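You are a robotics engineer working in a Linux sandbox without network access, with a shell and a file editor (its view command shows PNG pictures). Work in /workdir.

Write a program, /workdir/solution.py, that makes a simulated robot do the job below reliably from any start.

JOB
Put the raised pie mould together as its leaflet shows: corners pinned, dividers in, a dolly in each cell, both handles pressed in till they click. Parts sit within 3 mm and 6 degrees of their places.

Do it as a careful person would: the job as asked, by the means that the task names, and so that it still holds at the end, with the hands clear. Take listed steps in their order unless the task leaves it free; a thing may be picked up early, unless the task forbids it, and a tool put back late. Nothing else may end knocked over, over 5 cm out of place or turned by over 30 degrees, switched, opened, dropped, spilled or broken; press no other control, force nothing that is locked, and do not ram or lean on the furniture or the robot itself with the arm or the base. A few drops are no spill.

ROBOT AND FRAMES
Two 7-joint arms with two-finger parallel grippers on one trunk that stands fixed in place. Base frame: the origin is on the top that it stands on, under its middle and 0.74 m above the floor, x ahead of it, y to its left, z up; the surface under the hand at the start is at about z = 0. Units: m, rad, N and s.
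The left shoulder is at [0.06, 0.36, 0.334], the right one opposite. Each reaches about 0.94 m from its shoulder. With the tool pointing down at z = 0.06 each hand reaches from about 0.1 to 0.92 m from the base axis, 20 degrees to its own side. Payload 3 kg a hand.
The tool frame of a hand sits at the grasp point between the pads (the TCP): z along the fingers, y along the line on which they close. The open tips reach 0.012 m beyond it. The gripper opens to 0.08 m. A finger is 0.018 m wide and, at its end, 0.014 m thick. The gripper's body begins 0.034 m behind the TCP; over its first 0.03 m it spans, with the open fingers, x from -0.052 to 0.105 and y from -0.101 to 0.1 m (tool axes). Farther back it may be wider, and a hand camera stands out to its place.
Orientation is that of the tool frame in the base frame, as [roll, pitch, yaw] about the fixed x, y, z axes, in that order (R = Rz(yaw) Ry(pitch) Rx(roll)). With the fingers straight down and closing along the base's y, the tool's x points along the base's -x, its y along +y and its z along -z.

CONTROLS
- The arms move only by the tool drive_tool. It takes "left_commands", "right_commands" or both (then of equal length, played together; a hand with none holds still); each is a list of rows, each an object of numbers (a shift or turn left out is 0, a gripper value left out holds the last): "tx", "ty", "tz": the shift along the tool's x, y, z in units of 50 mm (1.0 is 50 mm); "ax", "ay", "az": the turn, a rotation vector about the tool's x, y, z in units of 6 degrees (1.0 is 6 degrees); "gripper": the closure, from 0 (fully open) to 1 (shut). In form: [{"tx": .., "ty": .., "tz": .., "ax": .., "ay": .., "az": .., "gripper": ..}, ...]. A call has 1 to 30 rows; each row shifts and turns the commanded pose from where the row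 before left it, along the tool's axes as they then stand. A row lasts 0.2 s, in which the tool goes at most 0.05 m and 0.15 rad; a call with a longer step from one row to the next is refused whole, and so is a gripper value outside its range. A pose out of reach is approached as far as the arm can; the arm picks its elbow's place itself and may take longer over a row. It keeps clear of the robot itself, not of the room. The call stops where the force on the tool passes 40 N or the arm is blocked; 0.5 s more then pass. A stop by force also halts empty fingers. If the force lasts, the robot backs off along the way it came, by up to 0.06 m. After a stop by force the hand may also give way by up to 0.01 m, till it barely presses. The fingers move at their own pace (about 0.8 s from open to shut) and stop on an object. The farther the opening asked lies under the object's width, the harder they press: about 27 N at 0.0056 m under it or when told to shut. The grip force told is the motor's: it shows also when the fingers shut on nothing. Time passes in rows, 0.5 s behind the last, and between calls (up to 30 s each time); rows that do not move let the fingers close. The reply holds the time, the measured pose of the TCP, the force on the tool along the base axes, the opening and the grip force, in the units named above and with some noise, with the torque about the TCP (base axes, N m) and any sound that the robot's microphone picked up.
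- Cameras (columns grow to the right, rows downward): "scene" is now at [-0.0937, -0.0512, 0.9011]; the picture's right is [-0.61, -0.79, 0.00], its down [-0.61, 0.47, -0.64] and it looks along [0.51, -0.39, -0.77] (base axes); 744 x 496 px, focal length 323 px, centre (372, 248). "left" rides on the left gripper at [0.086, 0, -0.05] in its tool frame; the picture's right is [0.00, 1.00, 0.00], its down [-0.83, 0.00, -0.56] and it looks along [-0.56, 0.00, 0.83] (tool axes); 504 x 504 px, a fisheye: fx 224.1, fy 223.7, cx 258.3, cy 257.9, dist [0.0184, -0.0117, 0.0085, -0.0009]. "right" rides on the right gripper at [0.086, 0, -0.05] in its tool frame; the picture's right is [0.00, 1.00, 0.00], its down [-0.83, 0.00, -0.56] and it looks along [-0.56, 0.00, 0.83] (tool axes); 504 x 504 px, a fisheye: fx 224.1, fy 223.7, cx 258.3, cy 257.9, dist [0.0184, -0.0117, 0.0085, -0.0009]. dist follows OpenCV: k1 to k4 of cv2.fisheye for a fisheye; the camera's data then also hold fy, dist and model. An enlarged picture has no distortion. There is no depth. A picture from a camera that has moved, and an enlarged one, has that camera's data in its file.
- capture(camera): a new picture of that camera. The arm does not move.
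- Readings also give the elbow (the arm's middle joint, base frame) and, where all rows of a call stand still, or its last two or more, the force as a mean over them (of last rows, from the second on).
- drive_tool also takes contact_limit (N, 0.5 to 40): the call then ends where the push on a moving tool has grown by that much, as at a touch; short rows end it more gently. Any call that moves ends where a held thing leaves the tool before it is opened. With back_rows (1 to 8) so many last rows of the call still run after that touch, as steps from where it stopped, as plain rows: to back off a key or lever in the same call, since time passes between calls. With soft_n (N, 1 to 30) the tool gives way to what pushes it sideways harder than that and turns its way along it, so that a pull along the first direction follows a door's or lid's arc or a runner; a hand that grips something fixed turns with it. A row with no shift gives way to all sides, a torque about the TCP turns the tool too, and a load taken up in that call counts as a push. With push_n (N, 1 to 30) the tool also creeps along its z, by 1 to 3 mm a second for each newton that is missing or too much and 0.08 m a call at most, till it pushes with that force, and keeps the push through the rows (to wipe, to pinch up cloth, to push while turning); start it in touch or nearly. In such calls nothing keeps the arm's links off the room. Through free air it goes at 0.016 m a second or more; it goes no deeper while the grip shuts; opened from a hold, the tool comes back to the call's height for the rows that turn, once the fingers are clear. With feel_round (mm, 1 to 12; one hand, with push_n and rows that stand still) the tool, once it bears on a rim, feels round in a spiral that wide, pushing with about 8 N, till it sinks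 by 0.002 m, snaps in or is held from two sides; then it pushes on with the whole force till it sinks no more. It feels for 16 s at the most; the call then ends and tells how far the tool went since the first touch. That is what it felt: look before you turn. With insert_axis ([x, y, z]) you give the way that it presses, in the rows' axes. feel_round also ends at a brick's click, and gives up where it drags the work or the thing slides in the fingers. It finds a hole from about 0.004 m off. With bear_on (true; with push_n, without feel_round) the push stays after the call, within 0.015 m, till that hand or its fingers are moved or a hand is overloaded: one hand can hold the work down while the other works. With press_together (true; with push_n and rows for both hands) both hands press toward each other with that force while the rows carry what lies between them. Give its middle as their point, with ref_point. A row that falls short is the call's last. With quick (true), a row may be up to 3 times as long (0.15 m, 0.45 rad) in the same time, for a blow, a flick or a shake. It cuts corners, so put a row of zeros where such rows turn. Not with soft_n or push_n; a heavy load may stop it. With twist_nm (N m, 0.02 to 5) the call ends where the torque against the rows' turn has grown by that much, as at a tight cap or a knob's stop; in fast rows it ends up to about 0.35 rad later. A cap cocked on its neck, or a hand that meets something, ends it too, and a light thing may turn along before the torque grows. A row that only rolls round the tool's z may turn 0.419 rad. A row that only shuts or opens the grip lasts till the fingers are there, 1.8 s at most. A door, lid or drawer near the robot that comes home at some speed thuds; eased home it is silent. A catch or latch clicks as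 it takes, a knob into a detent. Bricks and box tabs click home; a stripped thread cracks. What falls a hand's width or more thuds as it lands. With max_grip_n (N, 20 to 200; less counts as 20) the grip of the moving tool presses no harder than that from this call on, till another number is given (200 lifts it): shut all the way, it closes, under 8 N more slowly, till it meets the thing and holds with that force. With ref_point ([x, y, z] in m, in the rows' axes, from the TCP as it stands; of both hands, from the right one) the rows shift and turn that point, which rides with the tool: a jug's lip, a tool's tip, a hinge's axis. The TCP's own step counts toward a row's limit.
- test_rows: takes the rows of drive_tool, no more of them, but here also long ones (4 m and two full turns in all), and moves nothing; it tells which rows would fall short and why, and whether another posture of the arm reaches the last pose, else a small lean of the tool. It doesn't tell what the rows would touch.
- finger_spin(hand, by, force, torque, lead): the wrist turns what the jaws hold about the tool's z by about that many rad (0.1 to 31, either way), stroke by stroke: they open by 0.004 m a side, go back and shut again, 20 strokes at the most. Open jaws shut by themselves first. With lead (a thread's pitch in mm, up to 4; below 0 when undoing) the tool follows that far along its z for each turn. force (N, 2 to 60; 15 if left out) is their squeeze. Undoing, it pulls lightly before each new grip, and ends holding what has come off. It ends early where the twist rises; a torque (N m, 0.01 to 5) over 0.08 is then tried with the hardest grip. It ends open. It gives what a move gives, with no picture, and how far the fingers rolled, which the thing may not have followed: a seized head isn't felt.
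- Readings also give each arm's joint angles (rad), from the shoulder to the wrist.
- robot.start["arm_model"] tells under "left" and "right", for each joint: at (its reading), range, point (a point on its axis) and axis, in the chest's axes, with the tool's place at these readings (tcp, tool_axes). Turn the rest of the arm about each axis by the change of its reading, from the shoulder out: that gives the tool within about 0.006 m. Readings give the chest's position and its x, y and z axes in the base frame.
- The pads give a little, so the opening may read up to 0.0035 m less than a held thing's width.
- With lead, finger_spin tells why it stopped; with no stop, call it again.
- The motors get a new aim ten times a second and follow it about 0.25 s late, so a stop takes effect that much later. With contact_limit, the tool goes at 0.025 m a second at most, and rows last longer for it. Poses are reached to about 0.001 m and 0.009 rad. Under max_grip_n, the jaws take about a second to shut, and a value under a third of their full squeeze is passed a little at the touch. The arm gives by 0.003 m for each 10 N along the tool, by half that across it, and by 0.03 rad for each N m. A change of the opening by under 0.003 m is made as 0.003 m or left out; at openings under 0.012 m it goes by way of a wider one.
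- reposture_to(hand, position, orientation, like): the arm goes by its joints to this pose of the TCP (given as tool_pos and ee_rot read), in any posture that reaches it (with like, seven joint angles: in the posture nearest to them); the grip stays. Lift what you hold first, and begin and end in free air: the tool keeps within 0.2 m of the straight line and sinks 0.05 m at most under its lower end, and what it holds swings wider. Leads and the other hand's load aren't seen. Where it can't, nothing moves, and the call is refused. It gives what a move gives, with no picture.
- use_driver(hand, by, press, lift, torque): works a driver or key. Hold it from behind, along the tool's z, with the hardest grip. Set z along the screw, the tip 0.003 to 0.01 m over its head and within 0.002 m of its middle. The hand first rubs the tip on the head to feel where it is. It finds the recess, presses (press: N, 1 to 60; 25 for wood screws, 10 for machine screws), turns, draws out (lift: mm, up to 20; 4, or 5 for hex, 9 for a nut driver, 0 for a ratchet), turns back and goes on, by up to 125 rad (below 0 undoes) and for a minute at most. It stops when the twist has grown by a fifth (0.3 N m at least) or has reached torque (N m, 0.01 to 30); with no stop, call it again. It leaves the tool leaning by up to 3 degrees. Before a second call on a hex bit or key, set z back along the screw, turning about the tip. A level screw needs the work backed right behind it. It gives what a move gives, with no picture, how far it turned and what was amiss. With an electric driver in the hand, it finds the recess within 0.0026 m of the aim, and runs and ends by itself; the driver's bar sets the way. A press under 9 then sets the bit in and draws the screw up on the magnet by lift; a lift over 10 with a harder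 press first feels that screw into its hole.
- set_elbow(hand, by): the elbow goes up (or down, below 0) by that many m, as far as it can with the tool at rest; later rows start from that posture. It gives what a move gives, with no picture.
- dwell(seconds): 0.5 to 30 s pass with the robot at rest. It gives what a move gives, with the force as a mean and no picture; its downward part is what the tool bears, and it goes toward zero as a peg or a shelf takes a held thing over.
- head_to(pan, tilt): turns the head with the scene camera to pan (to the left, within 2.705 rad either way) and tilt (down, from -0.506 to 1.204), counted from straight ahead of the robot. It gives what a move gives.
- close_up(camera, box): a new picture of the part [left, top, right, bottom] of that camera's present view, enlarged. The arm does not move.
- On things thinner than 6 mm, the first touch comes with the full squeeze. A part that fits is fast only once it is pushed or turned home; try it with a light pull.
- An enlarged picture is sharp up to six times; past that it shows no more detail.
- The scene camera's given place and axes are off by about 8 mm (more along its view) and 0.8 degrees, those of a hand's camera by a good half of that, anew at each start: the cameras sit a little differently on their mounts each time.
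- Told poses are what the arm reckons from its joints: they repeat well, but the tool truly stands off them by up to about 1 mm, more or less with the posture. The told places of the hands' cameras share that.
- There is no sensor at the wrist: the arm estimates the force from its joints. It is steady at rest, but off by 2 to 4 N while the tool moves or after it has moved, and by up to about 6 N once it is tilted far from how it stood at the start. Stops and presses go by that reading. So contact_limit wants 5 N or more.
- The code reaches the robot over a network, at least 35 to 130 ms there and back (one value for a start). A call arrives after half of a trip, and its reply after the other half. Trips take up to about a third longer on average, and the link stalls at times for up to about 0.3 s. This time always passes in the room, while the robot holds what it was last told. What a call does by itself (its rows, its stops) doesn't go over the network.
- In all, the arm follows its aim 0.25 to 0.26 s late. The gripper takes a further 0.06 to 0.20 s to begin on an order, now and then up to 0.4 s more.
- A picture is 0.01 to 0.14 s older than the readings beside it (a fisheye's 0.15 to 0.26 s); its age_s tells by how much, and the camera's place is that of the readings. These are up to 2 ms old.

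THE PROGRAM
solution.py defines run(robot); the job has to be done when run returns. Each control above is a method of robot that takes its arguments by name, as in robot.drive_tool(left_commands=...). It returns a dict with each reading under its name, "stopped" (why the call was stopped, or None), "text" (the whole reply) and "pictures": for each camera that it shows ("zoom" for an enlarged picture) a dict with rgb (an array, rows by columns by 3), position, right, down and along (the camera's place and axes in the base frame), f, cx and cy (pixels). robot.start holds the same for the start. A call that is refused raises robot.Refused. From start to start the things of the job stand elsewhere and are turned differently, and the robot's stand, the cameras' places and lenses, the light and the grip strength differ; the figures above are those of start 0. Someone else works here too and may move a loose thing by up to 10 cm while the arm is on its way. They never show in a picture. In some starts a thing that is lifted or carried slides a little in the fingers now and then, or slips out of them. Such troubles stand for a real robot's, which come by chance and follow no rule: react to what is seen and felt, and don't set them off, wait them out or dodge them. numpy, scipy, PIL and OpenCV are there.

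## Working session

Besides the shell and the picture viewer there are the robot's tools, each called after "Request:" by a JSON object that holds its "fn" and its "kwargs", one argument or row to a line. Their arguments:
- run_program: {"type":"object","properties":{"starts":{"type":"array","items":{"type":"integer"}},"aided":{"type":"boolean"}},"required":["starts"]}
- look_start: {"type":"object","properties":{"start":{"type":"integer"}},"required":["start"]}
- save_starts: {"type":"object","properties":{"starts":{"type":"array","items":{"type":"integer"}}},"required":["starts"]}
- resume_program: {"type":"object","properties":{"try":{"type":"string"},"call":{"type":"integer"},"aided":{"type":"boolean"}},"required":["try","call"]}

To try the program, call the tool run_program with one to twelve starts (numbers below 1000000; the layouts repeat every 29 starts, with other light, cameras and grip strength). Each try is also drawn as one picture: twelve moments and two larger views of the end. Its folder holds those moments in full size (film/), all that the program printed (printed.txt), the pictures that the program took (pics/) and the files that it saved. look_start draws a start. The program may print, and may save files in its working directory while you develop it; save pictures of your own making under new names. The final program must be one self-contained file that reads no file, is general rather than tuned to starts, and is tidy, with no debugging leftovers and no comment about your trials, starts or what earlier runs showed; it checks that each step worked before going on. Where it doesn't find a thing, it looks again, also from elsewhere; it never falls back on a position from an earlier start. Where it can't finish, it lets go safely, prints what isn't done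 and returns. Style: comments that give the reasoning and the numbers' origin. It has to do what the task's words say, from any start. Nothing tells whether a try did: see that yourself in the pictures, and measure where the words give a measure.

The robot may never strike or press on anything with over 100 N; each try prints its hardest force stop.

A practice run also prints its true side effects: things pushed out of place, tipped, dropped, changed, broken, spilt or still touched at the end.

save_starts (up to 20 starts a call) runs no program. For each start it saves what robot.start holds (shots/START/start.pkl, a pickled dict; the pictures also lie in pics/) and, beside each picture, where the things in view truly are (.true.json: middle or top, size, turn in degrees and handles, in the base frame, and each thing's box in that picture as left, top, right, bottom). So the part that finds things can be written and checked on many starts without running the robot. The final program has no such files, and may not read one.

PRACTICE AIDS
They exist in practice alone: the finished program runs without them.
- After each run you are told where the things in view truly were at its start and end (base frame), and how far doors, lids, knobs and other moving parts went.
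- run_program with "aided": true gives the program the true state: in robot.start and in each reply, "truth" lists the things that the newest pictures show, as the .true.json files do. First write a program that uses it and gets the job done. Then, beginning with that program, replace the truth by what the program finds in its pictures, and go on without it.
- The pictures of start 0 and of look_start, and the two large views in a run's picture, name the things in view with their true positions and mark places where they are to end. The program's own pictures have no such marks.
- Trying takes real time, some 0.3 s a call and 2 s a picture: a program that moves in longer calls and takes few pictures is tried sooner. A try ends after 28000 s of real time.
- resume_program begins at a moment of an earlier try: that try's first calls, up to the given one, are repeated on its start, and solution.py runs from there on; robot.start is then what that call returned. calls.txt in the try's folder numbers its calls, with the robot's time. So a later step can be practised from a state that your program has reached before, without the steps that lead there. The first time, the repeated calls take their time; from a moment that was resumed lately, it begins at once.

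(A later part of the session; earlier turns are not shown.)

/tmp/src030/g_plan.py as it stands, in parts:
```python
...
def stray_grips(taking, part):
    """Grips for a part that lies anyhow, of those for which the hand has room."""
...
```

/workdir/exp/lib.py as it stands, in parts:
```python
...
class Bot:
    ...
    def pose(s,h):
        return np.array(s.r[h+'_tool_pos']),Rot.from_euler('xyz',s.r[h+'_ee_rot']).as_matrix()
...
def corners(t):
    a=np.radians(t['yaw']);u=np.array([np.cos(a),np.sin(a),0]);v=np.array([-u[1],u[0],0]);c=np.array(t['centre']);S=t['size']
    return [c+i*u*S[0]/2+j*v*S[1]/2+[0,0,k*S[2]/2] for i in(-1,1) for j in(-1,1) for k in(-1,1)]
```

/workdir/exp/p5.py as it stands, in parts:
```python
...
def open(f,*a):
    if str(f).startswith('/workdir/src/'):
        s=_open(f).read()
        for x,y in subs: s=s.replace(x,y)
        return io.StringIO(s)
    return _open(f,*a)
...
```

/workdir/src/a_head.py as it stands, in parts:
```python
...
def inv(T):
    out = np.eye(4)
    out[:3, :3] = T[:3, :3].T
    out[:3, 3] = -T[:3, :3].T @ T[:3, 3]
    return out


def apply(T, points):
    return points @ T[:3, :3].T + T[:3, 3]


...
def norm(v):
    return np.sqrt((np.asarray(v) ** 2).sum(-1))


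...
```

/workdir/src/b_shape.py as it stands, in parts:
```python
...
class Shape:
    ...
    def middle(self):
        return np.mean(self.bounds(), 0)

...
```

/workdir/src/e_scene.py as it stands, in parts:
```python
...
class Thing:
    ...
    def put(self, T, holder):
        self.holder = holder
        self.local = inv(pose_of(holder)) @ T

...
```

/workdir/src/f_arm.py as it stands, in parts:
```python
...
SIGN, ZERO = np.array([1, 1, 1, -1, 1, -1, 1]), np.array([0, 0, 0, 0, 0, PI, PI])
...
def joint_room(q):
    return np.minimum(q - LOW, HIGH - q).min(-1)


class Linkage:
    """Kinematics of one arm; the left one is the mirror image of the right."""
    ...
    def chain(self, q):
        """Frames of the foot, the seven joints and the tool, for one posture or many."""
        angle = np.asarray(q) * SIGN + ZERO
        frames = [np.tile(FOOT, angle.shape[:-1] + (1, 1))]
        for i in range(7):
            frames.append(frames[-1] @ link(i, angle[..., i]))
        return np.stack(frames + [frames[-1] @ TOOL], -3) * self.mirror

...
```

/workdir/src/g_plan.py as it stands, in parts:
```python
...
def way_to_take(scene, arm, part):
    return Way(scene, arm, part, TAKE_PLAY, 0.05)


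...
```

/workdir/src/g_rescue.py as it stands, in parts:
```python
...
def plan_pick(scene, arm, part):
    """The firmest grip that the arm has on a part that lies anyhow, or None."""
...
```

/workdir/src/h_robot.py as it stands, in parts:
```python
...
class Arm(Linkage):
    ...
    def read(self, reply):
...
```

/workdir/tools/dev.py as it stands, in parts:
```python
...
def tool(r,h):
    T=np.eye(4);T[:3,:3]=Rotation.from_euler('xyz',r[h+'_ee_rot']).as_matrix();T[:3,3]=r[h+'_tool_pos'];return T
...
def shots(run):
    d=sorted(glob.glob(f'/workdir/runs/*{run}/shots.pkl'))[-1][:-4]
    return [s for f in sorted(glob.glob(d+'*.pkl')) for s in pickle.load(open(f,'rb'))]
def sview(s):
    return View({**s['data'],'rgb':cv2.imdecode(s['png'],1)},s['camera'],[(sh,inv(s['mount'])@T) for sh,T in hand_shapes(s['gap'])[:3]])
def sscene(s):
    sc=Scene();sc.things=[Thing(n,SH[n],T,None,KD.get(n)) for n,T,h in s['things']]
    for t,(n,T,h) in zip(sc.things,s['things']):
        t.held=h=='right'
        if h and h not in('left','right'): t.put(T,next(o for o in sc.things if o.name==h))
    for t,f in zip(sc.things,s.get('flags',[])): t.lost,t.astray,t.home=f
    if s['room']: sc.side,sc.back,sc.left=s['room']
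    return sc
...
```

```bash
cd /workdir && grep -vE "   fit|route|score|   hunt|miss|calibrate \[|      nudge|off posture|find " runs/043_start146/log.txt | sed -n '/MOVE handle/,$p' | sed -E 's/([0-9]\.[0-9]{3})[0-9]{4,}/\1/g; s/ +/ /g' | cut -c1-170 | head -30; echo; grep -H -B2 "STOP.*force\|was stopped on its way" runs/043_start14[02]/log.txt | cut -c10-200; cat tools/mv.py
```

```text
[85] MOVE handle base [-0.12 0. ] cost 3.8 lean 0.45 [-0.4 -0.1 0.1 2.6 -0.1 1.1 -0.2] [-0.3 -0.1 0.1 2.6 0.4 1. 0.5] t 603.7
[87] gap 0.0474 [ 1.2 -1.2 0.1]
[87] STOP stopped in row 2 (right hand): the held thing left the tool; the commanded pose is now the measured one [ 1.1 -0.4 -1.6] 0.0192
[87] TROUBLE the handle did not come out freely
[93] SEEK handle [ 0.367 -0.432 0.018] [-0.456 -0.89 -0.023] 0.618 184.969
[93] NUDGE [ 0.417 -0.422 0.017] [-0.04 -0.022] [-0.295 0.361 -0.885]
[100] SEEK handle [ 0.336 -0.443 0.004] [ 0.022 -0.984 -0.175] 0.370 83.025
[100] NUDGE [ 0.289 -0.446 0.007] [0.028 0.005] [-0.036 0.502 -0.864]
[107] SEEK handle [ 0.356 -0.444 0.006] [-0.005 0.998 -0.055] 0.653 209.346
[107] TROUBLE the hand has no way to get at the handle
[113] SEEK handle [ 0.355 -0.445 0.008] [-0.008 1. -0.013] 0.627 201.539
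[113] NUDGE [ 0.31 -0.422 0.003] [ 0.013 -0.018] [ 0.114 0.189 -0.975]
[120] SEEK handle [ 0.359 -0.449 0.006] [ 0.014 -0.997 -0.075] 0.531 166.589
[120] TROUBLE the hand has no way to get at the handle
[126] SEEK handle [ 0.359 -0.449 0.007] [-0.004 -0.995 -0.102] 0.538 155.021
[126] TROUBLE the hand has no way to get at the handle
[132] SEEK handle [ 0.36 -0.449 0.006] [ 0.008 -0.997 -0.078] 0.570 157.752
[132] TROUBLE the hand has no way to get at the handle
[138] SEEK handle [ 0.36 -0.449 0.007] [-0.011 -1. -0.001] 0.522 134.136
[138] TROUBLE the hand has no way to get at the handle
[144] SEEK handle [ 0.359 -0.449 0.009] [-0.003 -0.995 -0.095] 0.599 169.704
[144] TROUBLE the handle lies where the hand has no grip on it
[150] SEEK handle [ 0.361 -0.449 0.006] [-0.004 0.998 -0.068] 0.623 192.946
[150] TROUBLE the handle lies where the hand has no grip on it
[156] SEEK handle [ 0.36 -0.448 0.006] [-0.004 -0.997 -0.077] 0.475 139.614
[156] TROUBLE the handle lies where the hand has no grip on it
[162] SEEK handle [ 0.36 -0.449 0.009] [-0.003 -1. -0.003] 0.572 185.100
[162] TROUBLE the handle lies where the hand has no grip on it
[168] SEEK handle [ 0.36 -0.449 0.008] [ 0.001 -1. 0.001] 0.583 169.108
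[168] GAVE UP the handle lies where the hand has no grip on it

start140/log.txt-[68]    seat [-0.504 -0.047  8.757] [-1.1  0.3  1. ]
start140/log.txt-[68]    binds 8.757595728779302 [-1.1  0.3  1. ]
start140/log.txt:[68] STOP stopped in row 1 (right hand): the force on the tool passed its limit at 55 N (the readings are from after the stop); the commanded pose is now the me [-1.2  0.5 -0

start140/log.txt-[96]       miss [-0.   0.3 -0.2] lag [-0.1  0.4] [ 2. -1. -1.] [-0.6  0.2  1.5]
start140/log.txt-[96]    pinch [-0.271  0.289 -1.971] [0.8 2.1 1.9]
start140/log.txt:[96] STOP stopped in row 1 (right hand): the force on the tool passed its limit at 54 N (the readings are from after the stop); the commanded pose is now the me [-1.2  0.2  3

start142/log.txt-[88] HEARD heard: thud 662.6
start142/log.txt-[88] STOP stopped (right hand): the held thing left the tool; the commanded pose is now the measured one [3.  0.9 1.2] 0.0
start142/log.txt:[88] TROUBLE the arm was stopped on its way
# mv.py cols scale run:idx ...   (idx+ = overlay with the next shot's scene)
exec(open('/workdir/tools/dev.py').read())
sc=float(sys.argv[2]);ims=[];C={}
for a in sys.argv[3:]:
    r,ii=a.split(':')
    if r not in C: C[r]=shots(r)
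    for i in ii.split(','):
        s=C[r][int(i)];ims.append(overlay(sview(s),sscene(s) if sc>0 else Scene(),abs(sc),r+':'+i))
sheet(ims,int(sys.argv[1]))
```

```bash
cd /workdir && sed -n 297,335p runs/043_start140/log.txt | sed -E 's/([0-9]\.[0-9]{3})[0-9]{4,}/\1/g; s/ +/ /g' | cut -c1-130 | grep -v route; awk '$2>520 && $2<545' runs/043_start140/calls.txt | tr '\n' ';'; python tools/mv.py 4 0.75 043_start140:63,64,66,67,68,69,74,82
```

```text
[63] MOVE divider rack [-0.056 -0.09 ] cost 5.4 lean 0.80 [ 0.9 -0.1 0.2 2.7 1. 1. 0.7] [1.1 0.2 0.1 2.3 0.9 1. 0.8] t 506.4
[64] fit rack [ 1.6 0.8 -0.7 0.4 0.5 1.2] sup 0.83 0.83 n 384
[65] fit divider [-0.3 0.3 0.5 2.3 0.9 3.6] sup 0.44 0.46 n 243
[65] miss [-0.2 0.2 0.1] lag [ 0. -0.1] [ 2. 1. -0.] [-1.7 -0.2 0.8]
[65] gap 0.0584 [-1.7 0.1 0.9]
[66] fit divider held [-0.1 -0.4 -0.4 2.5 2.1 -0.6] sup 0.60 0.62 n 286
[66] fit divider held [-0. -0.2 -0.9 -2.8 3.1 -1.7] sup 0.42 0.44 n 282
[66] fit divider held [-0.1 -0.4 -0.4 3.2 2.1 -0.5] sup 0.60 0.62 n 286
[67] fit rack [-0.2 0.2 -0.3 -0.1 -0.1 3.4] sup 0.84 0.84 n 349
[68] fit divider held [ 0.1 -0.2 -0.5 0.9 1.1 -1. ] sup 0.58 0.60 n 285
[68] fit divider held [-0.1 -0.1 0.2 -1.5 -0.3 -1.3] sup 0.56 0.58 n 284
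[68] fit divider held [ 0. -0.1 -0.2 -3.1 0.5 -1.8] sup 0.52 0.54 n 285
[68] fit rack alone [-0.4 0.1 0.4 -0.3 0.6 2. ] sup 0.71 0.71 n 741
[68] miss [-0. -0.3 0. ] lag [-0.5 1. ] [-3. -4. 4.] [-1.4 0.3 0.5]
[68] binds 8.757 [-1.1 0.3 1. ]
[68] binds 8.757 [-1.1 0.3 1. ]
[68] seat [-0.504 -0.047 8.757] [-1.1 0.3 1. ]
[68] binds 8.757 [-1.1 0.3 1. ]
[68] STOP stopped in row 1 (right hand): the force on the tool passed its limit at 55 N (the readings are from after the stop); th
[68] MOVE divider base [0.029 0. ] cost 3.3 lean 0.60 [-0.3 1.1 1.6 2.6 -1.9 0.9 -1.9] [ 0.5 -0.3 -0.2 2.7 0.1 1.3 0.3] t 541.9
[69] fit rack [-2.9 -0.5 -0.7 -0.2 1.3 -5. ] sup 0.72 0.72 n 803
[70] fit divider [-2.9 0.2 -0.3 -7.8 -1.2 -1.5] sup 0.23 0.29 n 244
[70] TROUBLE the divider is not under the fingers
[73] fit leaflet [-0.8 -1.6 0.1 0.2 0.1 0.8] sup 0.30 0.31 n 212
[73] fit leaflet [ 0.2 1.3 0.1 -0.1 -0.2 -0.1] sup 0.38 0.41 n 93
[73] fit base [-1.2 -1. -0.8 0.3 0.4 1.9] sup 0.52 0.52 n 911
[73] fit rack [ 2.4 0.9 -0.2 0.4 -0.2 1.1] sup 0.76 0.77 n 595
[73] fit tray [-0.2 0.3 0.1 0.7 -0. 1.2] sup 0.77 0.79 n 159
[73] fit block [ 0.4 -2.2 -0.3 -0.1 -0.1 -4.4] sup 0.70 0.70 n 277
[73] fit dolly [-0.9 -0.8 -0.3 0.1 -0.1 -1.7] sup 0.61 0.62 n 150
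[73] fit dolly [-0.9 -1.9 -0.3 -0. -0.1 13.1] sup 0.54 0.55 n 140
[73] fit dolly [ -1.7 -1.2 -0.6 -0. 0. -51. ] sup 0.55 0.57 n 124
280 520.7 s drive_tool;281 522.4 s drive_tool;282 524.2 s drive_tool;283 525.6 s reposture_to;284 525.7 s close_up;285 527.5 s close_up;286 528.7 s drive_tool;287 530.6 s drive_tool;288 530.7 s close_up;289 533.4 s drive_tool;290 536.5 s drive_tool;291 537.3 s drive_tool;292 538.4 s drive_tool;293 540.4 s drive_tool;294 541.9 s drive_tool;
```

View /workdir/view/a.png

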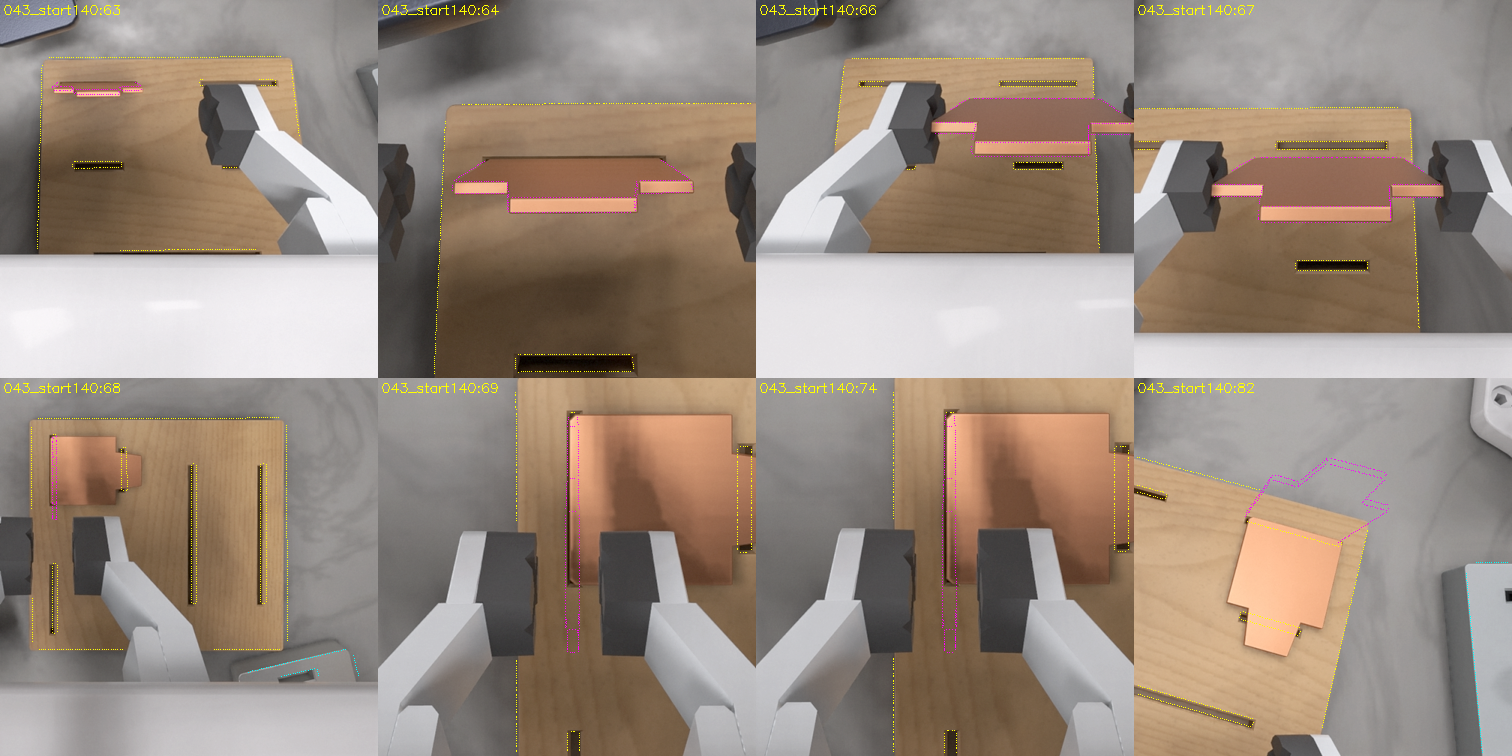

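```bash
cd /workdir && cat src/c_parts.py
```

```text
# -------------------------------------------------------------------------- drawings
# Sizes in mm, measured on the kit.  Each origin is the middle of the thing's underside.

def draw_board(half_x, half_y, height):
    s = Shape()
    s.block((-half_x, half_x), (-half_y, half_y), (0, height))
    for k in (-1, 1):  # the corners are rounded, so the lines stop short of them
        s.line((5 - half_x, k * half_y, height), (half_x - 5, k * half_y, height))
        s.line((k * half_x, 5 - half_y, height), (k * half_x, half_y - 5, height))
    return s


def draw_base():
    s = draw_board(135.7, 49.85, 14)
    for k in (-1, 1):
        s.frame(0, k * 32, 14, 61.3, 3.3)
        s.frame(k * 90, 0, 14, 3.3, 19.3)
        s.frame(k * 120, 0, 14, 5.3, 16.3)
        s.ring(k * 90, 32, 14, 4.1)
        s.ring(k * 90, -32, 14, 4.1)
    return s


def draw_rack():
    s = draw_board(100, 110, 18)
    for k in (-1, 1):
        s.frame(0, 60 + k * 30, 18, 60.5, 2.4)
        s.frame(k * 56, -30, 18, 18.5, 2.4)
        s.frame(k * 56, -90, 18, 30.4, 2.1)
    return s


def draw_block():
    s = draw_board(65, 65, 32)
    for k in (-1, 1):
        s.ring(k * 22.4, -2, 32, 2.9)
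        s.ring(k * 22.4, 43, 32, 2.9)
        s.frame(k * 41, -47, 32, 15.5, 4.6)
    return s


def draw_wall(outline, knuckle_x, knuckle_z):
    s = Shape()
    s.plate(outline, 3.9)
    s.slab(outline[:3], 3.9)
    s.slab(outline[3:], 3.9)
    for x in (-knuckle_x, knuckle_x):
        s.turned(x, [(7.25, z) for z in knuckle_z])
        s.ring(x, 0, knuckle_z[1], 4.5)  # the funnel that takes the pin
    return s


def draw_short_wall():
    outline = [(16.5, 0), (18, 1.5), (18, 8), (24.8, 8), (23.75, 64.7), (20.95, 68)]
    return draw_wall(outline, 32, (8, 36.2))


def draw_long_wall():
    s = draw_wall([(58.5, 0), (60, 1.5), (60, 8), (79, 8), (82.2, 11.2), (82.2, 68)],
                  90, (37, 68))
    for x in (-32.7, -25.3, 25.3, 32.7):  # ribs for the dividers, on the -y face only
        s.block((x - 1.7, x + 1.7), (-5, -2), (8, 65))
        for side in (-1.7, 1.7):
            s.line((x + side, -5, 8), (x + side, -5, 63))
    return s


def draw_divider():
    s = Shape()
    outline = [(27.9, 0), (29.5, 1.6), (29.5, 56), (16, 56), (12.9, 78)]
    s.plate(outline, 2.9)
    s.slab(outline[:3], 2.9)
    s.slab(outline[3:], 2.9)
    return s


def draw_pin():
    s = Shape()
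    s.turned(0, [(1.0, 0), (2.5, 2), (2.5, 67)])
    s.turned(0, [(7, 67), (7, 81), (5, 83)])
    return s


def draw_dolly():
    s = Shape()
    s.rounded(22.2, 22.2, 0.6, 51, 4.3)
    s.turned(0, [(8.85, 51), (8.85, 65.7)])
    s.turned(0, [(8.85, 65.7), (13.4, 71), (13.4, 83.7), (8.1, 89.5)])
    return s


def draw_handle():
    s = Shape()
    s.rounded(23.9, 7.9, 8, 38, 3.5)
    tab = [(13.5, 0), (15, 1.5), (15, 8)]
    s.plate(tab, 8)
    s.slab(tab, 8)
    return s


def draw_leaflet():
    """From the middle of its lower edge; the sheet leans back on a wedge."""
    s = Shape()
    s.solid([(x, y, z) for x in (-210, 210) for y, z in ((0, 0), (190, 0), (190, 268), (0, 2))])
    s.line((-210, 0, 2), (210, 0, 2))
    for x in (-210, 210):
        s.line((x, 0, 2), (x, 95, 135))
    return s


def draw_tray():
    """The other kit's tray beside the rack, with boxes round the sweets that stand in it."""
    s = draw_board(140, 85, 18)
    s.block((-127, -113), (-64, 64), (18, 34))
    s.block((-78, 30), (-2, 77), (18, 80))
    for lolly, tree in (-72, 69), (24, 119):
        s.block((lolly - 11, lolly + 11), (-61, -39), (18, 74))
        s.block((tree - 5, tree + 5), (-73, 73), (18, 50))
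        s.block((tree - 5, tree + 5), (-63, 63), (50, 98))
    return s


def draw_finger():
    """In the tool's frame, with its pad's face at y = 0."""
    s = Shape()
    s.block((-8.9, 8.9), (0, 14.3), (-5.2, 10.3))
    slant = np.linspace((8.9, 8.15, 15.5, -5.2), (10, 18.1, 26.6, -24), 3)
    for ends in (slant[:2], slant[1:]):
        s.solid([(k * x, y, z) for k in (-1, 1) for x, *ys, z in ends for y in ys])
    s.block((-10, 10), (11, 27), (-40, -25))
    return s


def draw_hand_edges(gap):
    """What the hand's camera sees of the palm and of the fingers at that opening."""
    s = Shape()
    s.line((16.2, -80, -35.15), (16.2, 80, -35.15))
    edges = [((8.5, 1, 9.5), (8.5, 14, 9.5)), ((8.5, 1, -5.7), (8.5, 9.5, -5.7)),
             ((-8.5, 1, -5.9), (-8.5, 8.5, -5.9)), ((8.5, 8.3, -5.7), (-8.5, 8.1, -5.9)),
             ((8.5, 9.4, -5), (8.5, 9.3, 10)), ((8.5, 14.5, -5), (8.5, 14.35, 9)),
             ((8.5, 7.5, -5.2), (10, 18.3, -24)), ((8.5, 15.25, -5.2), (10, 26.2, -24)),
             ((-8.5, 7.15, -5.2), (-9.7, 14.8, -18.4))]
    for ends, side in itertools.product(np.array(edges) + (0, gap / MM / 2, 0), (-1, 1)):
        s.line(*ends * (1, side, 1))
    return s


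def draw_palm():
    s = Shape()
    s.slab([(10, -34), (16.2, -35.2), (21, -38), (21, -46)], 208)
    for half, zs in ((25, (-65, -46)), (32, (-118, -65))):
        s.block((-half, half), (-104, 104), zs)
    s.block((-52, -24), (-17, 17), (-83, -45))     # plug
    s.block((-32, 32), (-92, 92), (-158, -118))    # cable and wrist buttons
    return s


def draw_camera():
    s = Shape()
    s.block((74, 113), (-14, 14), (-86, -49))
    s.block((28, 80), (-7, 7), (-105, -70))        # bracket
    return s


BASE, RACK, BLOCK, TRAY = draw_base(), draw_rack(), draw_block(), draw_tray()
LEAFLET, LEAFLET_SLOPE = draw_leaflet(), np.arctan2(266, 190)
FINGER, PALM, CAMERA = draw_finger(), draw_palm(), draw_camera()


# A way to take a part.  floor: height on the part down to which the fingertips go; the deeper,
# the farther a part can slide before it is lost.  width: between the pads.  heading: of the
# tool's x in degrees, None for any.  shift: along that heading.  slant: of the line on which
# the fingers close; with it, the tips go 4 mm beyond the floor.
Hold = collections.namedtuple("Hold", "floor width heading shift slant cost", defaults=(0,) * 4)


class Kind:
    """A sort of part.

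    turns:  in how many turns about the upright it fits its place; None for any
    gates:  heights above its place at which it has to meet a slot, a hole or a groove
    wobble: by how many mrad it may turn in a slot, about its own x, y and z
    places: (x, y, z, yaw in degrees) on the base, from the leaflet's plan
    sunk:   how deep it stands in its place, so that no finger can hold it below that
    """

    def __init__(self, name, shape, holds, turns, gates, wobble, places, sunk=0):
        self.name, self.shape, self.holds, self.turns = name, shape, holds, turns
        self.gates, self.sunk = np.array(gates) * MM, sunk * MM
        self.play = (1.3, 1.3, 0.7, *wobble)
        self.places = [in_mm(*place) for place in places]

    def symmetries(self):
        return [flat(yaw=yaw) for yaw in np.linspace(0, 2 * PI, self.turns or 16, endpoint=False)]


def in_mm(x, y, z, yaw=0):
    return flat(x * MM, y * MM, z * MM, np.radians(yaw))


SHORT = Kind("short wall", draw_short_wall(),
             [Hold(42, 4), Hold(48, 4), Hold(42, 47.3, 90, cost=3)], turns=2, gates=[8],
             wobble=(30, 3, 15), places=[(90, 0, 6, 90), (-90, 0, 6, 90)])
LONG = Kind("long wall", draw_long_wall(),
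            [Hold(42, 4), Hold(48, 4), Hold(42, 4, 0, 45), Hold(42, 4, 0, -45), Hold(58, 4, cost=7)],
            turns=1, gates=[32, 8], wobble=(30, 2, 8), places=[(0, 32, 6, 0), (0, -32, 6, 180)])
PIN = Kind("pin", draw_pin(), [Hold(60, 14, None)], turns=None, gates=[67], wobble=(25, 25, 0),
           places=[(x, y, 7) for x in (90, -90) for y in (32, -32)], sunk=67)
DIVIDER = Kind("divider", draw_divider(),
               [Hold(51, 3), Hold(60, 3), Hold(40, 59, 90, cost=5)], turns=2, gates=[60],
               wobble=(30, 3, 12), places=[(29, 0, 14, 90), (-29, 0, 14, 90)])
# The knob's two cones face each other at 0.72 rad: held so, the hand fits into a corner.
DOLLY = Kind("dolly", draw_dolly(),
             [Hold(63, 27, None), Hold(71, 27, None),
              Hold(78, 28, None, 0, 0.72), Hold(78, 28, None, 0, -0.72)], turns=4, gates=[78],
             wobble=(3, 3, 30), places=[(0, 0, 14), (59, 0, 14), (-59, 0, 14)])
# Beside the short wall there is room only for fingers that hold a handle by its ends.
HANDLE = Kind("handle", draw_handle(),
              [Hold(12, 48, 90), Hold(17, 48, 90), Hold(22, 48, 90), Hold(24, 48, 90, 4),
               Hold(24, 48, 90, -4), Hold(12, 16), Hold(20, 16)], turns=2, gates=[8],
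              wobble=(5, 3, 25), places=[(120, 0, 6, 90), (-120, 0, 6, 90)])
ORDER = (SHORT, LONG, PIN, DIVIDER, DOLLY, HANDLE)

# Where a part can be pinched once it has fallen, or when it is passed from hand to hand:
# (range of x, either side; range of z; its axis along which the fingers close, None where it is
# round; its width there).
PINCHES = {
    SHORT: [((0, 0), (48, 62), X, 48), ((0, 14), (34, 34), Z, 68),
            ((36, 38), (22, 22), Z, 28), ((0, 14), (50, 58), Y, 4), ((0, 8), (12, 18), Y, 4)],
    LONG: [((0, 54), (34, 34), Z, 68), ((72, 78), (38, 38), Z, 60), ((94, 96), (52, 53), Z, 31),
           ((0, 66), (48, 56), Y, 4), ((60, 66), (18, 24), Y, 4)],
    PIN: [((0, 0), (72, 77), None, 14), ((0, 0), (12, 54), None, 5)],
    DIVIDER: [((0, 0), (8, 50), X, 59), ((27, 30), (28, 28), Z, 56), ((0, 4), (60, 68), Y, 3),
              ((0, 18), (11, 45), Y, 3)],
    DOLLY: [((0, 0), (75, 79), None, 27), ((0, 0), (9, 42), Y, 44), ((0, 0), (9, 42), X, 44)],
    HANDLE: [((0, 0), (14, 32), X, 48), ((0, 8), (19, 19), Z, 38), ((0, 20), (14, 32), Y, 16)],
}

# Least and most of a part's (brightness, red over blue), as logarithms of ratios to the grey
# table's.  The walls' steel is bluish (-0.1), wood (0.4), copper and brass are warm.
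BLUISH, BLACK, WARM = ((-9, -9), (0.5, -0.02)), ((-9, -9), (-0.3, 0)), ((-9, 0.2), (9, 9))
COLOURS = {SHORT: BLUISH, LONG: BLUISH, HANDLE: BLACK, PIN: WARM, DIVIDER: WARM, DOLLY: WARM}

# The slots and holes of the two wooden holders in which the kit stands.
IN_RACK = ([(LONG, in_mm(0, y, 10)) for y in (30, 90)]
           + [(SHORT, in_mm(x, -30, 10)) for x in (-56, 56)]
           + [(DIVIDER, in_mm(x, -90, 9)) for x in (-56, 56)])
IN_BLOCK = ([(PIN, in_mm(x, y, 6)) for x in (-22.4, 22.4) for y in (-2, 43)]
            + [(HANDLE, in_mm(x, -47, 24)) for x in (-41, 41)])

TABLE = Shape()
TABLE.block((-2000, 2000), (-2000, 2000), (-100, 0))
```

```bash
cd /workdir && python tools/mv.py 4 0.75 043_start146:90,92,104,106,108 043_start140:77,103,104; sed -n '/^def sscene/,$p' tools/dev.py; cat exp/v1.py | head -20
```

```text
def sscene(s):
    sc=Scene();sc.things=[Thing(n,SH[n],T,None,KD.get(n)) for n,T,h in s['things']]
    for t,(n,T,h) in zip(sc.things,s['things']):
        t.held=h=='right'
        if h and h not in('left','right'): t.put(T,next(o for o in sc.things if o.name==h))
    for t,f in zip(sc.things,s.get('flags',[])): t.lost,t.astray,t.home=f
    if s['room']: sc.side,sc.back,sc.left=s['room']
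    return sc
def overlay(v,sc,scale=1.5,txt=''):
    it=[(t.shape,inv(v.camera)@t.pose) for t in sc.things]
    return draw(v,[(*a,v.hand+[b for b in it if b is not a]) for a in it],scale,txt)
exec(open('/workdir/exp/u1.py').read().split("if __name__")[0])
note=lambda *a:None
def arms(q):
    a,b=Linkage('right'),Linkage('left');a.q=q;a.other,b.other=b,a;a.pose=a.chain(q)[8];return a
S=shots('024_start129')
for kind in [KD[k] for k in sys.argv[1].split(',')]:
    s=next(s for s in S if any(n==kind.name and h=='right' for n,T,h in s['things']))
    for k in range(int(sys.argv[2])):
        sc=fullscene(s);i=[h for n,T,h in s['things']].index('right');part=sc.things[i];arm=arms(s['q'])
        part.put(flat(.5,-.2,0,RNG.uniform(-3,3))@pose(turn=(PI/2*RNG.choice([-1,1]),0,0)),None);part.put(raised(part.pose,-part.corners()[:,2].min()),None);part.astray=True
        empty=copy.copy(sc);empty.things=[part];empty.back=1.5
        G=stray_grips(way_to_take(empty,arm,part),part);G=[G[int(len(G)*RNG.random()**2)] for _ in range(10)];G=[g for g in G if any(between_grips(kind,g[1:],grips(kind)[:40]))];g=G[0]
        part.put(arm.pose@inv(g[1]),arm);part.width=g[2];r='%s %d w%d'%(kind.name,len(G),g[2]*1000)
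        try:
          for a in arm,arm.other:
            t=time.time();q,p=plan_pass(sc,a,part);r+=' | %.1f w%d %s %.0fs'%(p.cost,p.width*1000,p.grip[:3,2].round(1),time.time()-t)
            b=a.other;b.q=p.over_part;b.pose=b.chain(b.q)[8];a.q=REST;part.put(b.pose@inv(p.grip),b);part.width=p.width
        except Trouble as e: r+=' FAIL'
        print(r,flush=True)
```

View /workdir/view/a.png

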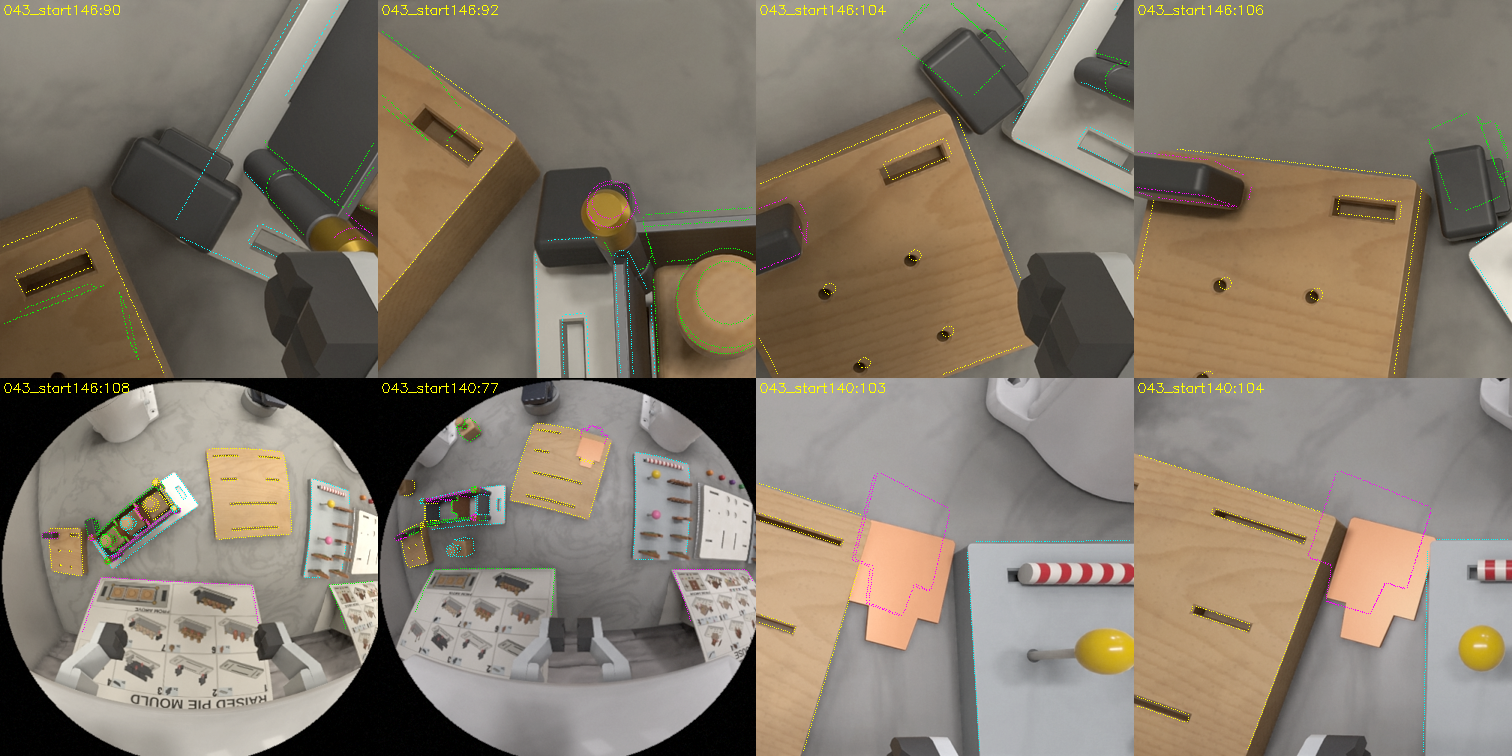

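```bash
cd /workdir && sed -n 1,14p exp/u1.py | cut -c1-220; cat >> tools/dev.py <<'EOF'
def state(run,i,S={}):
    "scene and arms of a shot"
    if run not in S: S[run]=shots(run)
    s=S[run][i];sc=sscene(s)
    sc.base,sc.rack,sc.block=(next(t for t in sc.things if t.name==n) for n in('base','rack','block'))
    a,b=Linkage('right'),Linkage('left');a.other,b.other=b,a
    (a.q,b.q)=(s['q'],s['lq']) if s['hand']=='right' else (s['lq'],s['q'])
    for m in a,b: m.pose=m.chain(m.q)[8]
    for t,(n,T,h) in zip(sc.things,s['things']):
        if h in('left','right'): t.put(T,a if h=='right' else b)
    sc.first_views=[sview(x) for x in S[run][3:8] if not x['things']]
    return sc,a,S[run]
EOF
cat > exp/w1.py <<'EOF'
exec(open('/workdir/tools/dev.py').read())
for run,i in ('043_start140',84),('043_start146',93),('043_start146',108),('043_start140',105):
    sc,a,S=state(run,i);part=next(t for t in sc.things if t.astray);t=time.time()
    taking=way_to_take(sc,a,part);G=stray_grips(taking,part)
    print(run,i,part.name,apply(part.pose,part.shape.middle()),part.pose[2,:3],'low',part.corners()[:,2].min().round(4),'grips',len(G),[round(g[0],1) for g in G[:5]])
    n=0
    for extra,grip,width in G[:300]:
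        over,cost=taking(part.pose@grip,width)
        if len(over) and n<5: n+=1;print('   ',round(extra,1),cost.min().round(1),width)
    p=plan_pick(sc,a,part);print('  pick',p and p.cost,time.time()-t)
EOF
OMP_NUM_THREADS=1 python exp/w1.py
```

```text
exec(open('/workdir/tools/dev.py').read())
def fullscene(s):
    sc=sscene(s)
    for t in sc.things:
        if t.name in('base','rack','block'): setattr(sc,t.name,t)
    return sc
L=Linkage('right')
if __name__=='__main__':
  ims=[]
  for run,i0,name in [('020_start125',8,'short wall'),('020_start122',76,'dolly'),('020_start127',67,'dolly'),('019_start95',24,'long wall'),('019_start100',26,'long wall'),('018_start96',96,'handle')]:
    S=shots(run);idx=[i for i in range(i0,min(i0+7,len(S))) if S[i]['data'].get('model')=='fisheye' and abs(S[i]['tool'][2,3]-.34)<.01][:4]
    sc=fullscene(S[idx[-1]]);views=[sview(S[i]) for i in idx]
    c=[t for t in sc.things if t.name==name and not t.holder] or [t for t in sc.things if t.name==name and t.holder is sc.base];part=max(c,key=lambda t:t.pose[2,3]);part.lost=True;part.put(part.pose,None)
    t=time.time();h=Hunt(sc,part,views,L.balls(L.chain(S[idx[0]]['q'])),.002)
043_start140 84 divider [0.182 0.122 0.019] [0.012 1.    0.02 ] low 0.0161 grips 0 []
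  pick None 0.7325446605682373
043_start146 93 handle [ 0.367 -0.432  0.018] [-0.456 -0.89  -0.023] low 0.0001 grips 2 [np.float64(4.5), np.float64(5.4)]
    4.5 2.4 0.06
    5.4 1.6 0.047
  pick 6.991249263497994 3.5382168292999268
043_start146 108 handle [ 0.356 -0.444  0.006] [-0.005  0.998 -0.055] low -0.0032 grips 0 []
  pick None 2.022942066192627
043_start140 105 divider [0.189 0.201 0.   ] [-0.003  1.     0.021] low -0.0023 grips 0 []
  pick None 0.7709825038909912
```

```bash
cd /workdir && cat > tools/mo.py <<'EOF'
import sys,glob,numpy as np
np.set_printoptions(precision=2,suppress=True,linewidth=200)
R=[]
for f in glob.glob('/workdir/runs/%s*/moves.txt'%sys.argv[1]):
    for l in open(f):
        w=l.split();R.append((f.split('/')[-2],w[0],w[1],np.array(w[2:],float)))
A=np.array([r[3] for r in R]);dt=A[:,1]-np.minimum(A[:,2],30);d=abs(A[:,10:17]-A[:,3:10]);off=abs(A[:,17:]-A[:,10:17]).max(1)
ok=(A[:,1]>0)&(A[:,2]<3)
F=np.c_[np.ones(len(A)),d.max(1)]
c=np.linalg.lstsq(F[ok],dt[ok],rcond=None)[0];res=dt-F@c
print(len(A),'refused',(A[:,1]==0).sum(),c,np.percentile(res[ok],[1,10,50,90,99]))
for i in sorted(np.flatnonzero(ok),key=lambda i:-res[i])[:int(sys.argv[2])]: print(*R[i][:3],'%.1f +%.1f'%(dt[i],res[i]),A[i,3:10],A[i,10:17],'off %.2f'%off[i])
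EOF
python tools/mo.py 043 12
```

```text
1099 refused 30 [1.02 1.34] [-0.4  -0.26 -0.08  0.5   0.89]
043_start141 27 right 4.8 +1.4 [-2.17  0.47  2.41  2.81 -0.59  0.92 -0.47] [-1.69  0.24  0.97  2.14 -2.36  0.05 -0.77] off 0.01
043_start148 52 right 2.8 +1.0 [ 0.29 -0.53 -0.17  2.58 -1.54  0.32 -0.88] [ 0.2  -0.22  0.01  2.61 -2.11 -0.04 -1.28] off 0.03
043_start144 6 right 3.6 +1.0 [ 0.85  0.18 -0.04  1.79  0.23  1.39  0.74] [-0.39 -0.2  -0.13  2.23 -0.17  1.37 -0.45] off 0.02
043_start144 67 right 3.6 +1.0 [ 0.85  0.18 -0.04  1.79  0.23  1.38  0.74] [-0.39 -0.2  -0.13  2.23 -0.17  1.37 -0.45] off 0.03
043_start145 6 right 3.6 +1.0 [ 0.85  0.18 -0.04  1.79  0.23  1.39  0.74] [-0.39 -0.2  -0.13  2.23 -0.17  1.37 -0.45] off 0.02
043_start141 6 right 3.6 +1.0 [ 0.84  0.18 -0.03  1.79  0.23  1.39  0.74] [-0.39 -0.2  -0.13  2.23 -0.17  1.37 -0.45] off 0.01
043_start147 6 right 3.6 +1.0 [ 0.86  0.18 -0.05  1.8   0.23  1.38  0.75] [-0.39 -0.2  -0.13  2.23 -0.17  1.37 -0.45] off 0.02
043_start146 129 right 3.7 +0.9 [ 0.81  0.18 -0.    1.79  0.22  1.38  0.74] [-0.48 -0.25  0.02  2.83  0.04  0.96  0.04] off 0.02
043_start146 123 right 3.7 +0.9 [ 0.85  0.18 -0.04  1.79  0.23  1.38  0.74] [-0.48 -0.25  0.01  2.84  0.03  0.95  0.04] off 0.02
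043_start140 99 right 3.5 +0.9 [ 0.85  0.18 -0.04  1.79  0.23  1.39  0.74] [ 0.65 -0.49 -0.05  2.94  0.01  1.09  0.08] off 0.02
043_start140 155 right 2.7 +0.9 [ 0.29 -0.28  0.11  2.31  0.15  1.38  0.35] [ 0.84  0.18 -0.03  1.79  0.23  1.39  0.74] off 0.01
043_start143 6 right 3.5 +0.9 [ 0.84  0.18 -0.03  1.79  0.23  1.39  0.74] [-0.39 -0.2  -0.13  2.23 -0.17  1.37 -0.45] off 0.02
```

```bash
cd /workdir && cat > tools/mo.py <<'EOF'
exec(open('/workdir/tools/dev.py').read())
np.set_printoptions(precision=2,suppress=True,linewidth=200)
R=[]
for f in glob.glob('/workdir/runs/%s*/moves.txt'%sys.argv[1]):
    for l in open(f):
        w=l.split();R.append((f.split('/')[-2][9:],w[0],w[1],np.array(w[2:],float)))
A=np.array([r[3] for r in R]);dt=A[:,1]-np.minimum(A[:,2],30);d=abs(A[:,10:17]-A[:,3:10]);off=abs(A[:,17:]-A[:,10:17]).max(1)
L=Linkage('right');T0,T1=L.chain(A[:,3:10])[:,8],L.chain(A[:,10:17])[:,8]
dist=norm((T1-T0)[:,:3,3]);ang=Rotation.from_matrix(T0[:,:3,:3].swapaxes(1,2)@T1[:,:3,:3]).magnitude()
ok=(A[:,1]>0)&(A[:,2]<3)
from scipy.optimize import least_squares
m=lambda c:c[0]+np.maximum(np.maximum(c[1]*d.max(1),c[2]*dist),c[3]*ang)
c=least_squares(lambda c:(m(c)-dt)[ok],[.7,1.3,3,1],loss='soft_l1',f_scale=.1).x;res=dt-m(c)
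print(len(A),'refused',(A[:,1]==0).sum(),c,np.percentile(res[ok],[1,10,50,90,99]))
for i in sorted(np.flatnonzero(ok),key=lambda i:-res[i])[:int(sys.argv[2])]: print(*R[i][:3],'%.1f +%.1f'%(dt[i],res[i]),A[i,3:10],A[i,10:17],'off %.2f'%off[i])
print('off')
for i in sorted(np.flatnonzero(A[:,1]>0),key=lambda i:-off[i])[:int(sys.argv[2])]: print(*R[i][:3],A[i,10:17],A[i,17:]-A[i,10:17])
if len(sys.argv)>3:
  print('refused');last=0
  for i in np.flatnonzero(A[:,1]==0):
    if R[i][:2]!=last: print(*R[i][:3],A[i,3:10],A[i,10:17])
    last=R[i][:2]
EOF
python tools/mo.py 043 6 1
```

```text
1099 refused 30 [0.89 1.34 3.41 0.58] [-0.51 -0.2  -0.01  0.44  0.86]
141 27 right 4.8 +1.5 [-2.17  0.47  2.41  2.81 -0.59  0.92 -0.47] [-1.69  0.24  0.97  2.14 -2.36  0.05 -0.77] off 0.01
148 52 right 2.8 +1.2 [ 0.29 -0.53 -0.17  2.58 -1.54  0.32 -0.88] [ 0.2  -0.22  0.01  2.61 -2.11 -0.04 -1.28] off 0.03
140 99 right 3.5 +1.0 [ 0.85  0.18 -0.04  1.79  0.23  1.39  0.74] [ 0.65 -0.49 -0.05  2.94  0.01  1.09  0.08] off 0.02
150 88 right 2.9 +1.0 [-0.6  -0.48  0.53  2.72  2.04  0.24 -0.38] [ 0.1   0.27 -0.1   2.58  2.63 -0.36 -0.96] off 0.06
140 82 right 2.1 +0.9 [ 1.34  0.2  -0.03  2.34  0.56  0.8   0.88] [ 1.2   0.21 -0.08  2.31  0.6   0.97  0.67] off 0.00
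142 26 right 3.3 +0.9 [-0.06  0.36  1.03  2.17 -1.4   0.03 -1.69] [ 0.82 -0.33 -0.11  2.81 -0.53  0.97 -0.68] off 0.02
off
142 40 right [ 1.05  0.04 -1.05  2.52  0.46  0.92 -0.61] [-0.29 -0.01  0.29 -0.   -0.01 -0.    0.01]
146 113 right [-0.67  0.04  0.16  2.57 -2.06 -0.3   0.8 ] [ 0.26 -0.   -0.26  0.    0.02 -0.   -0.01]
140 101 right [ 0.8   0.06  0.07  2.46 -0.46  1.23 -0.41] [-0.24 -0.    0.24 -0.   -0.01  0.01  0.01]
141 52 right [ 0.21  0.01 -1.13  2.52 -0.7   0.57 -1.38] [-0.23 -0.    0.23  0.   -0.    0.    0.  ]
145 13 right [-0.18  0.03  0.18  2.73 -2.68 -0.45 -2.08] [ 0.22 -0.   -0.23  0.    0.02  0.   -0.02]
140 80 right [ 0.78  0.06  0.09  2.46 -0.46  1.23 -0.41] [-0.23  0.    0.23 -0.   -0.01  0.01  0.01]
refused
145 15 right [ 0.06  0.03 -0.06  2.72 -2.67 -0.45 -2.09] [ 0.11 -0.44 -0.21  2.8  -1.65 -0.28 -1.15]
148 52 right [ 0.29 -0.53 -0.17  2.58 -1.54  0.32 -0.88] [ 0.11  0.08  0.2   2.64 -2.68 -0.4  -1.68]
148 111 left [ 0.17  0.01 -0.04  2.11  0.92  1.89 -1.69] [ 0.18  0.35  0.02  2.42  1.58  2.11 -2.06]
148 113 left [-0.01 -0.5   0.    1.85  0.    1.8   0.  ] [-0.07  0.21  0.74  2.76  2.38  1.9  -3.26]
150 26 right [-0.11  0.21  0.73  2.19 -1.75  0.41 -0.95] [-0.12 -0.11  0.45  2.43 -2.26 -0.1  -1.43]
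141 27 right [-1.7   0.24  0.97  2.14 -2.36  0.05 -0.78] [-1.23 -0.15  0.4   2.43 -2.51 -0.19 -1.19]
140 32 right [-0.35  0.44  1.34  2.34 -1.32  0.76 -0.2 ] [-0.21 -0.33  0.75  2.52 -1.95 -0.09 -1.  ]
140 145 right [ 1.26  0.58 -0.07  1.83  0.79  1.15  0.74] [ 1.29  0.66 -0.04  1.71  0.76  1.16  0.79]
140 151 right [1.03 0.55 0.14 1.84 0.7  1.08 0.78] [1.19 0.65 0.07 1.71 0.69 1.14 0.83]
143 77 right [ 0.44  0.56 -1.56  2.2   0.5   1.16 -0.13] [ 0.16 -0.03 -0.95  2.47  0.1   1.67 -1.62]
147 27 right [-0.53 -0.21  0.1   2.62 -1.47  0.18 -1.42] [-1.42 -0.08  0.18  2.63 -2.26 -0.3  -1.88]
```

```bash
cd /workdir && cat > exp/w2.py <<'EOF'
import sys;sys.argv=['','043','0']
exec(open('/workdir/tools/mo.py').read())
def sv(q):
    F=L.chain(q);axes,tool=F[:,1:8,:3,2]*SIGN[:,None],F[:,8]
    J=np.concatenate([np.cross(axes,tool[:,None,:3,3]-F[:,1:8,:3,3]),axes],2)
    return np.linalg.svd(J,compute_uv=False)[:,-1]
rows=[]
for i,a in enumerate(A):
    q=np.linspace(a[3:10],a[10:17],40);F=L.chain(q);w=F[:,8,:3,3];s=sv(q)
    R_=Rotation.from_matrix(F[:,8,:3,:3]);from scipy.spatial.transform import Slerp
    dev=(Slerp([0,1],R_[[0,-1]])(np.linspace(0,1,40)).inv()*R_).magnitude().max()
    rows.append((s.min(),s[0],s[-1],norm(w-np.linspace(w[0],w[-1],40)).max(),w[[0,-1],2].min()-w[:,2].min(),dev,joint_room(q).min()))
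rows=np.array(rows);np.set_printoptions(precision=3)
ref=A[:,1]==0
print(np.percentile(rows[~ref],[0,.5,2,50,98,100],axis=0))
for i in np.flatnonzero(ref):
    if R[i][1] not in('145','151'): print(*R[i][:3],rows[i])
print('low accepted')
for i in sorted(np.flatnonzero(~ref),key=lambda i:rows[i,0])[:10]: print(*R[i][:3],rows[i],res[i].round(1))
for i in sorted(np.flatnonzero(ok),key=lambda i:-res[i])[:4]: print('slow',*R[i][:3],rows[i],res[i].round(1))
print(sv(np.linspace([0.801,-0.173,-0.93,2.257,0.398,0.635,0.274],[-0.1,-0.2,-0.4,2.6,-0.1,1.,-0.1],5)))
EOF
python exp/w2.py
```

```text
1099 refused 30 [0.89 1.34 3.41 0.58] [-0.51 -0.2  -0.01  0.44  0.86]
off
[[0.    0.008 0.008 0.    0.    0.    0.027]
 [0.003 0.02  0.02  0.    0.    0.    0.044]
 [0.016 0.039 0.04  0.    0.    0.    0.085]
 [0.171 0.179 0.179 0.021 0.    0.035 0.404]
 [0.217 0.223 0.223 0.135 0.021 0.298 1.184]
 [0.223 0.225 0.226 0.168 0.035 3.125 1.244]]
145 15 right [0.021 0.11  0.021 0.031 0.    0.163 0.121]
145 15 right [0.005 0.022 0.171 0.093 0.    0.151 0.218]
145 15 right [0.005 0.022 0.117 0.026 0.    0.015 0.228]
148 52 right [0.017 0.106 0.102 0.079 0.    0.216 0.178]
148 52 right [0.017 0.039 0.102 0.022 0.    0.052 0.178]
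148 111 left [0.211 0.211 0.221 0.015 0.    0.098 0.611]
148 111 left [0.221 0.223 0.221 0.004 0.    0.024 0.611]
148 113 left [0.117 0.179 0.117 0.133 0.    1.43  0.274]
148 113 left [0.117 0.218 0.117 0.036 0.    0.364 0.274]
150 26 right [0.03  0.143 0.03  0.013 0.    0.039 0.47 ]
150 26 right [0.012 0.031 0.108 0.018 0.    0.024 0.156]
141 27 right [0.02  0.071 0.032 0.019 0.008 0.053 0.353]
141 27 right [0.031 0.033 0.078 0.024 0.    0.057 0.221]
140 32 right [0.043 0.102 0.043 0.035 0.    0.086 0.481]
140 32 right [0.03  0.04  0.087 0.024 0.    0.088 0.198]
143 77 right [0.084 0.12  0.124 0.049 0.031 0.138 0.565]
147 27 right [0.012 0.073 0.037 0.038 0.    0.074 0.275]
low accepted
147 31 right [0.    0.122 0.034 0.059 0.    0.101 0.106] -0.0
148 56 right [0.001 0.101 0.013 0.019 0.    0.025 0.174] -0.1
145 13 right [0.001 0.213 0.039 0.138 0.    3.107 0.2  ] -0.1
150 88 right [0.002 0.08  0.111 0.036 0.    0.142 0.215] 1.0
146 114 right [0.002 0.02  0.223 0.128 0.    0.478 0.287] -0.1
147 98 right [0.002 0.131 0.031 0.078 0.02  0.078 0.174] 0.2
146 113 right [0.004 0.155 0.029 0.035 0.    0.12  0.277] -0.2
145 15 right [0.004 0.022 0.042 0.007 0.    0.003 0.233] 0.1
147 15 right [0.005 0.08  0.008 0.017 0.    0.064 0.193] 0.0
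148 155 right [0.007 0.13  0.025 0.027 0.    0.033 0.33 ] -0.1
slow 141 27 right [0.067 0.144 0.07  0.116 0.    0.342 0.226] 1.5
slow 148 52 right [0.039 0.106 0.039 0.021 0.    0.047 0.426] 1.2
slow 140 99 right [0.161 0.172 0.161 0.029 0.    0.037 0.097] 1.0
slow 150 88 right [0.002 0.08  0.111 0.036 0.    0.142 0.215] 1.0
[0.096 0.121 0.147 0.173 0.193]
```

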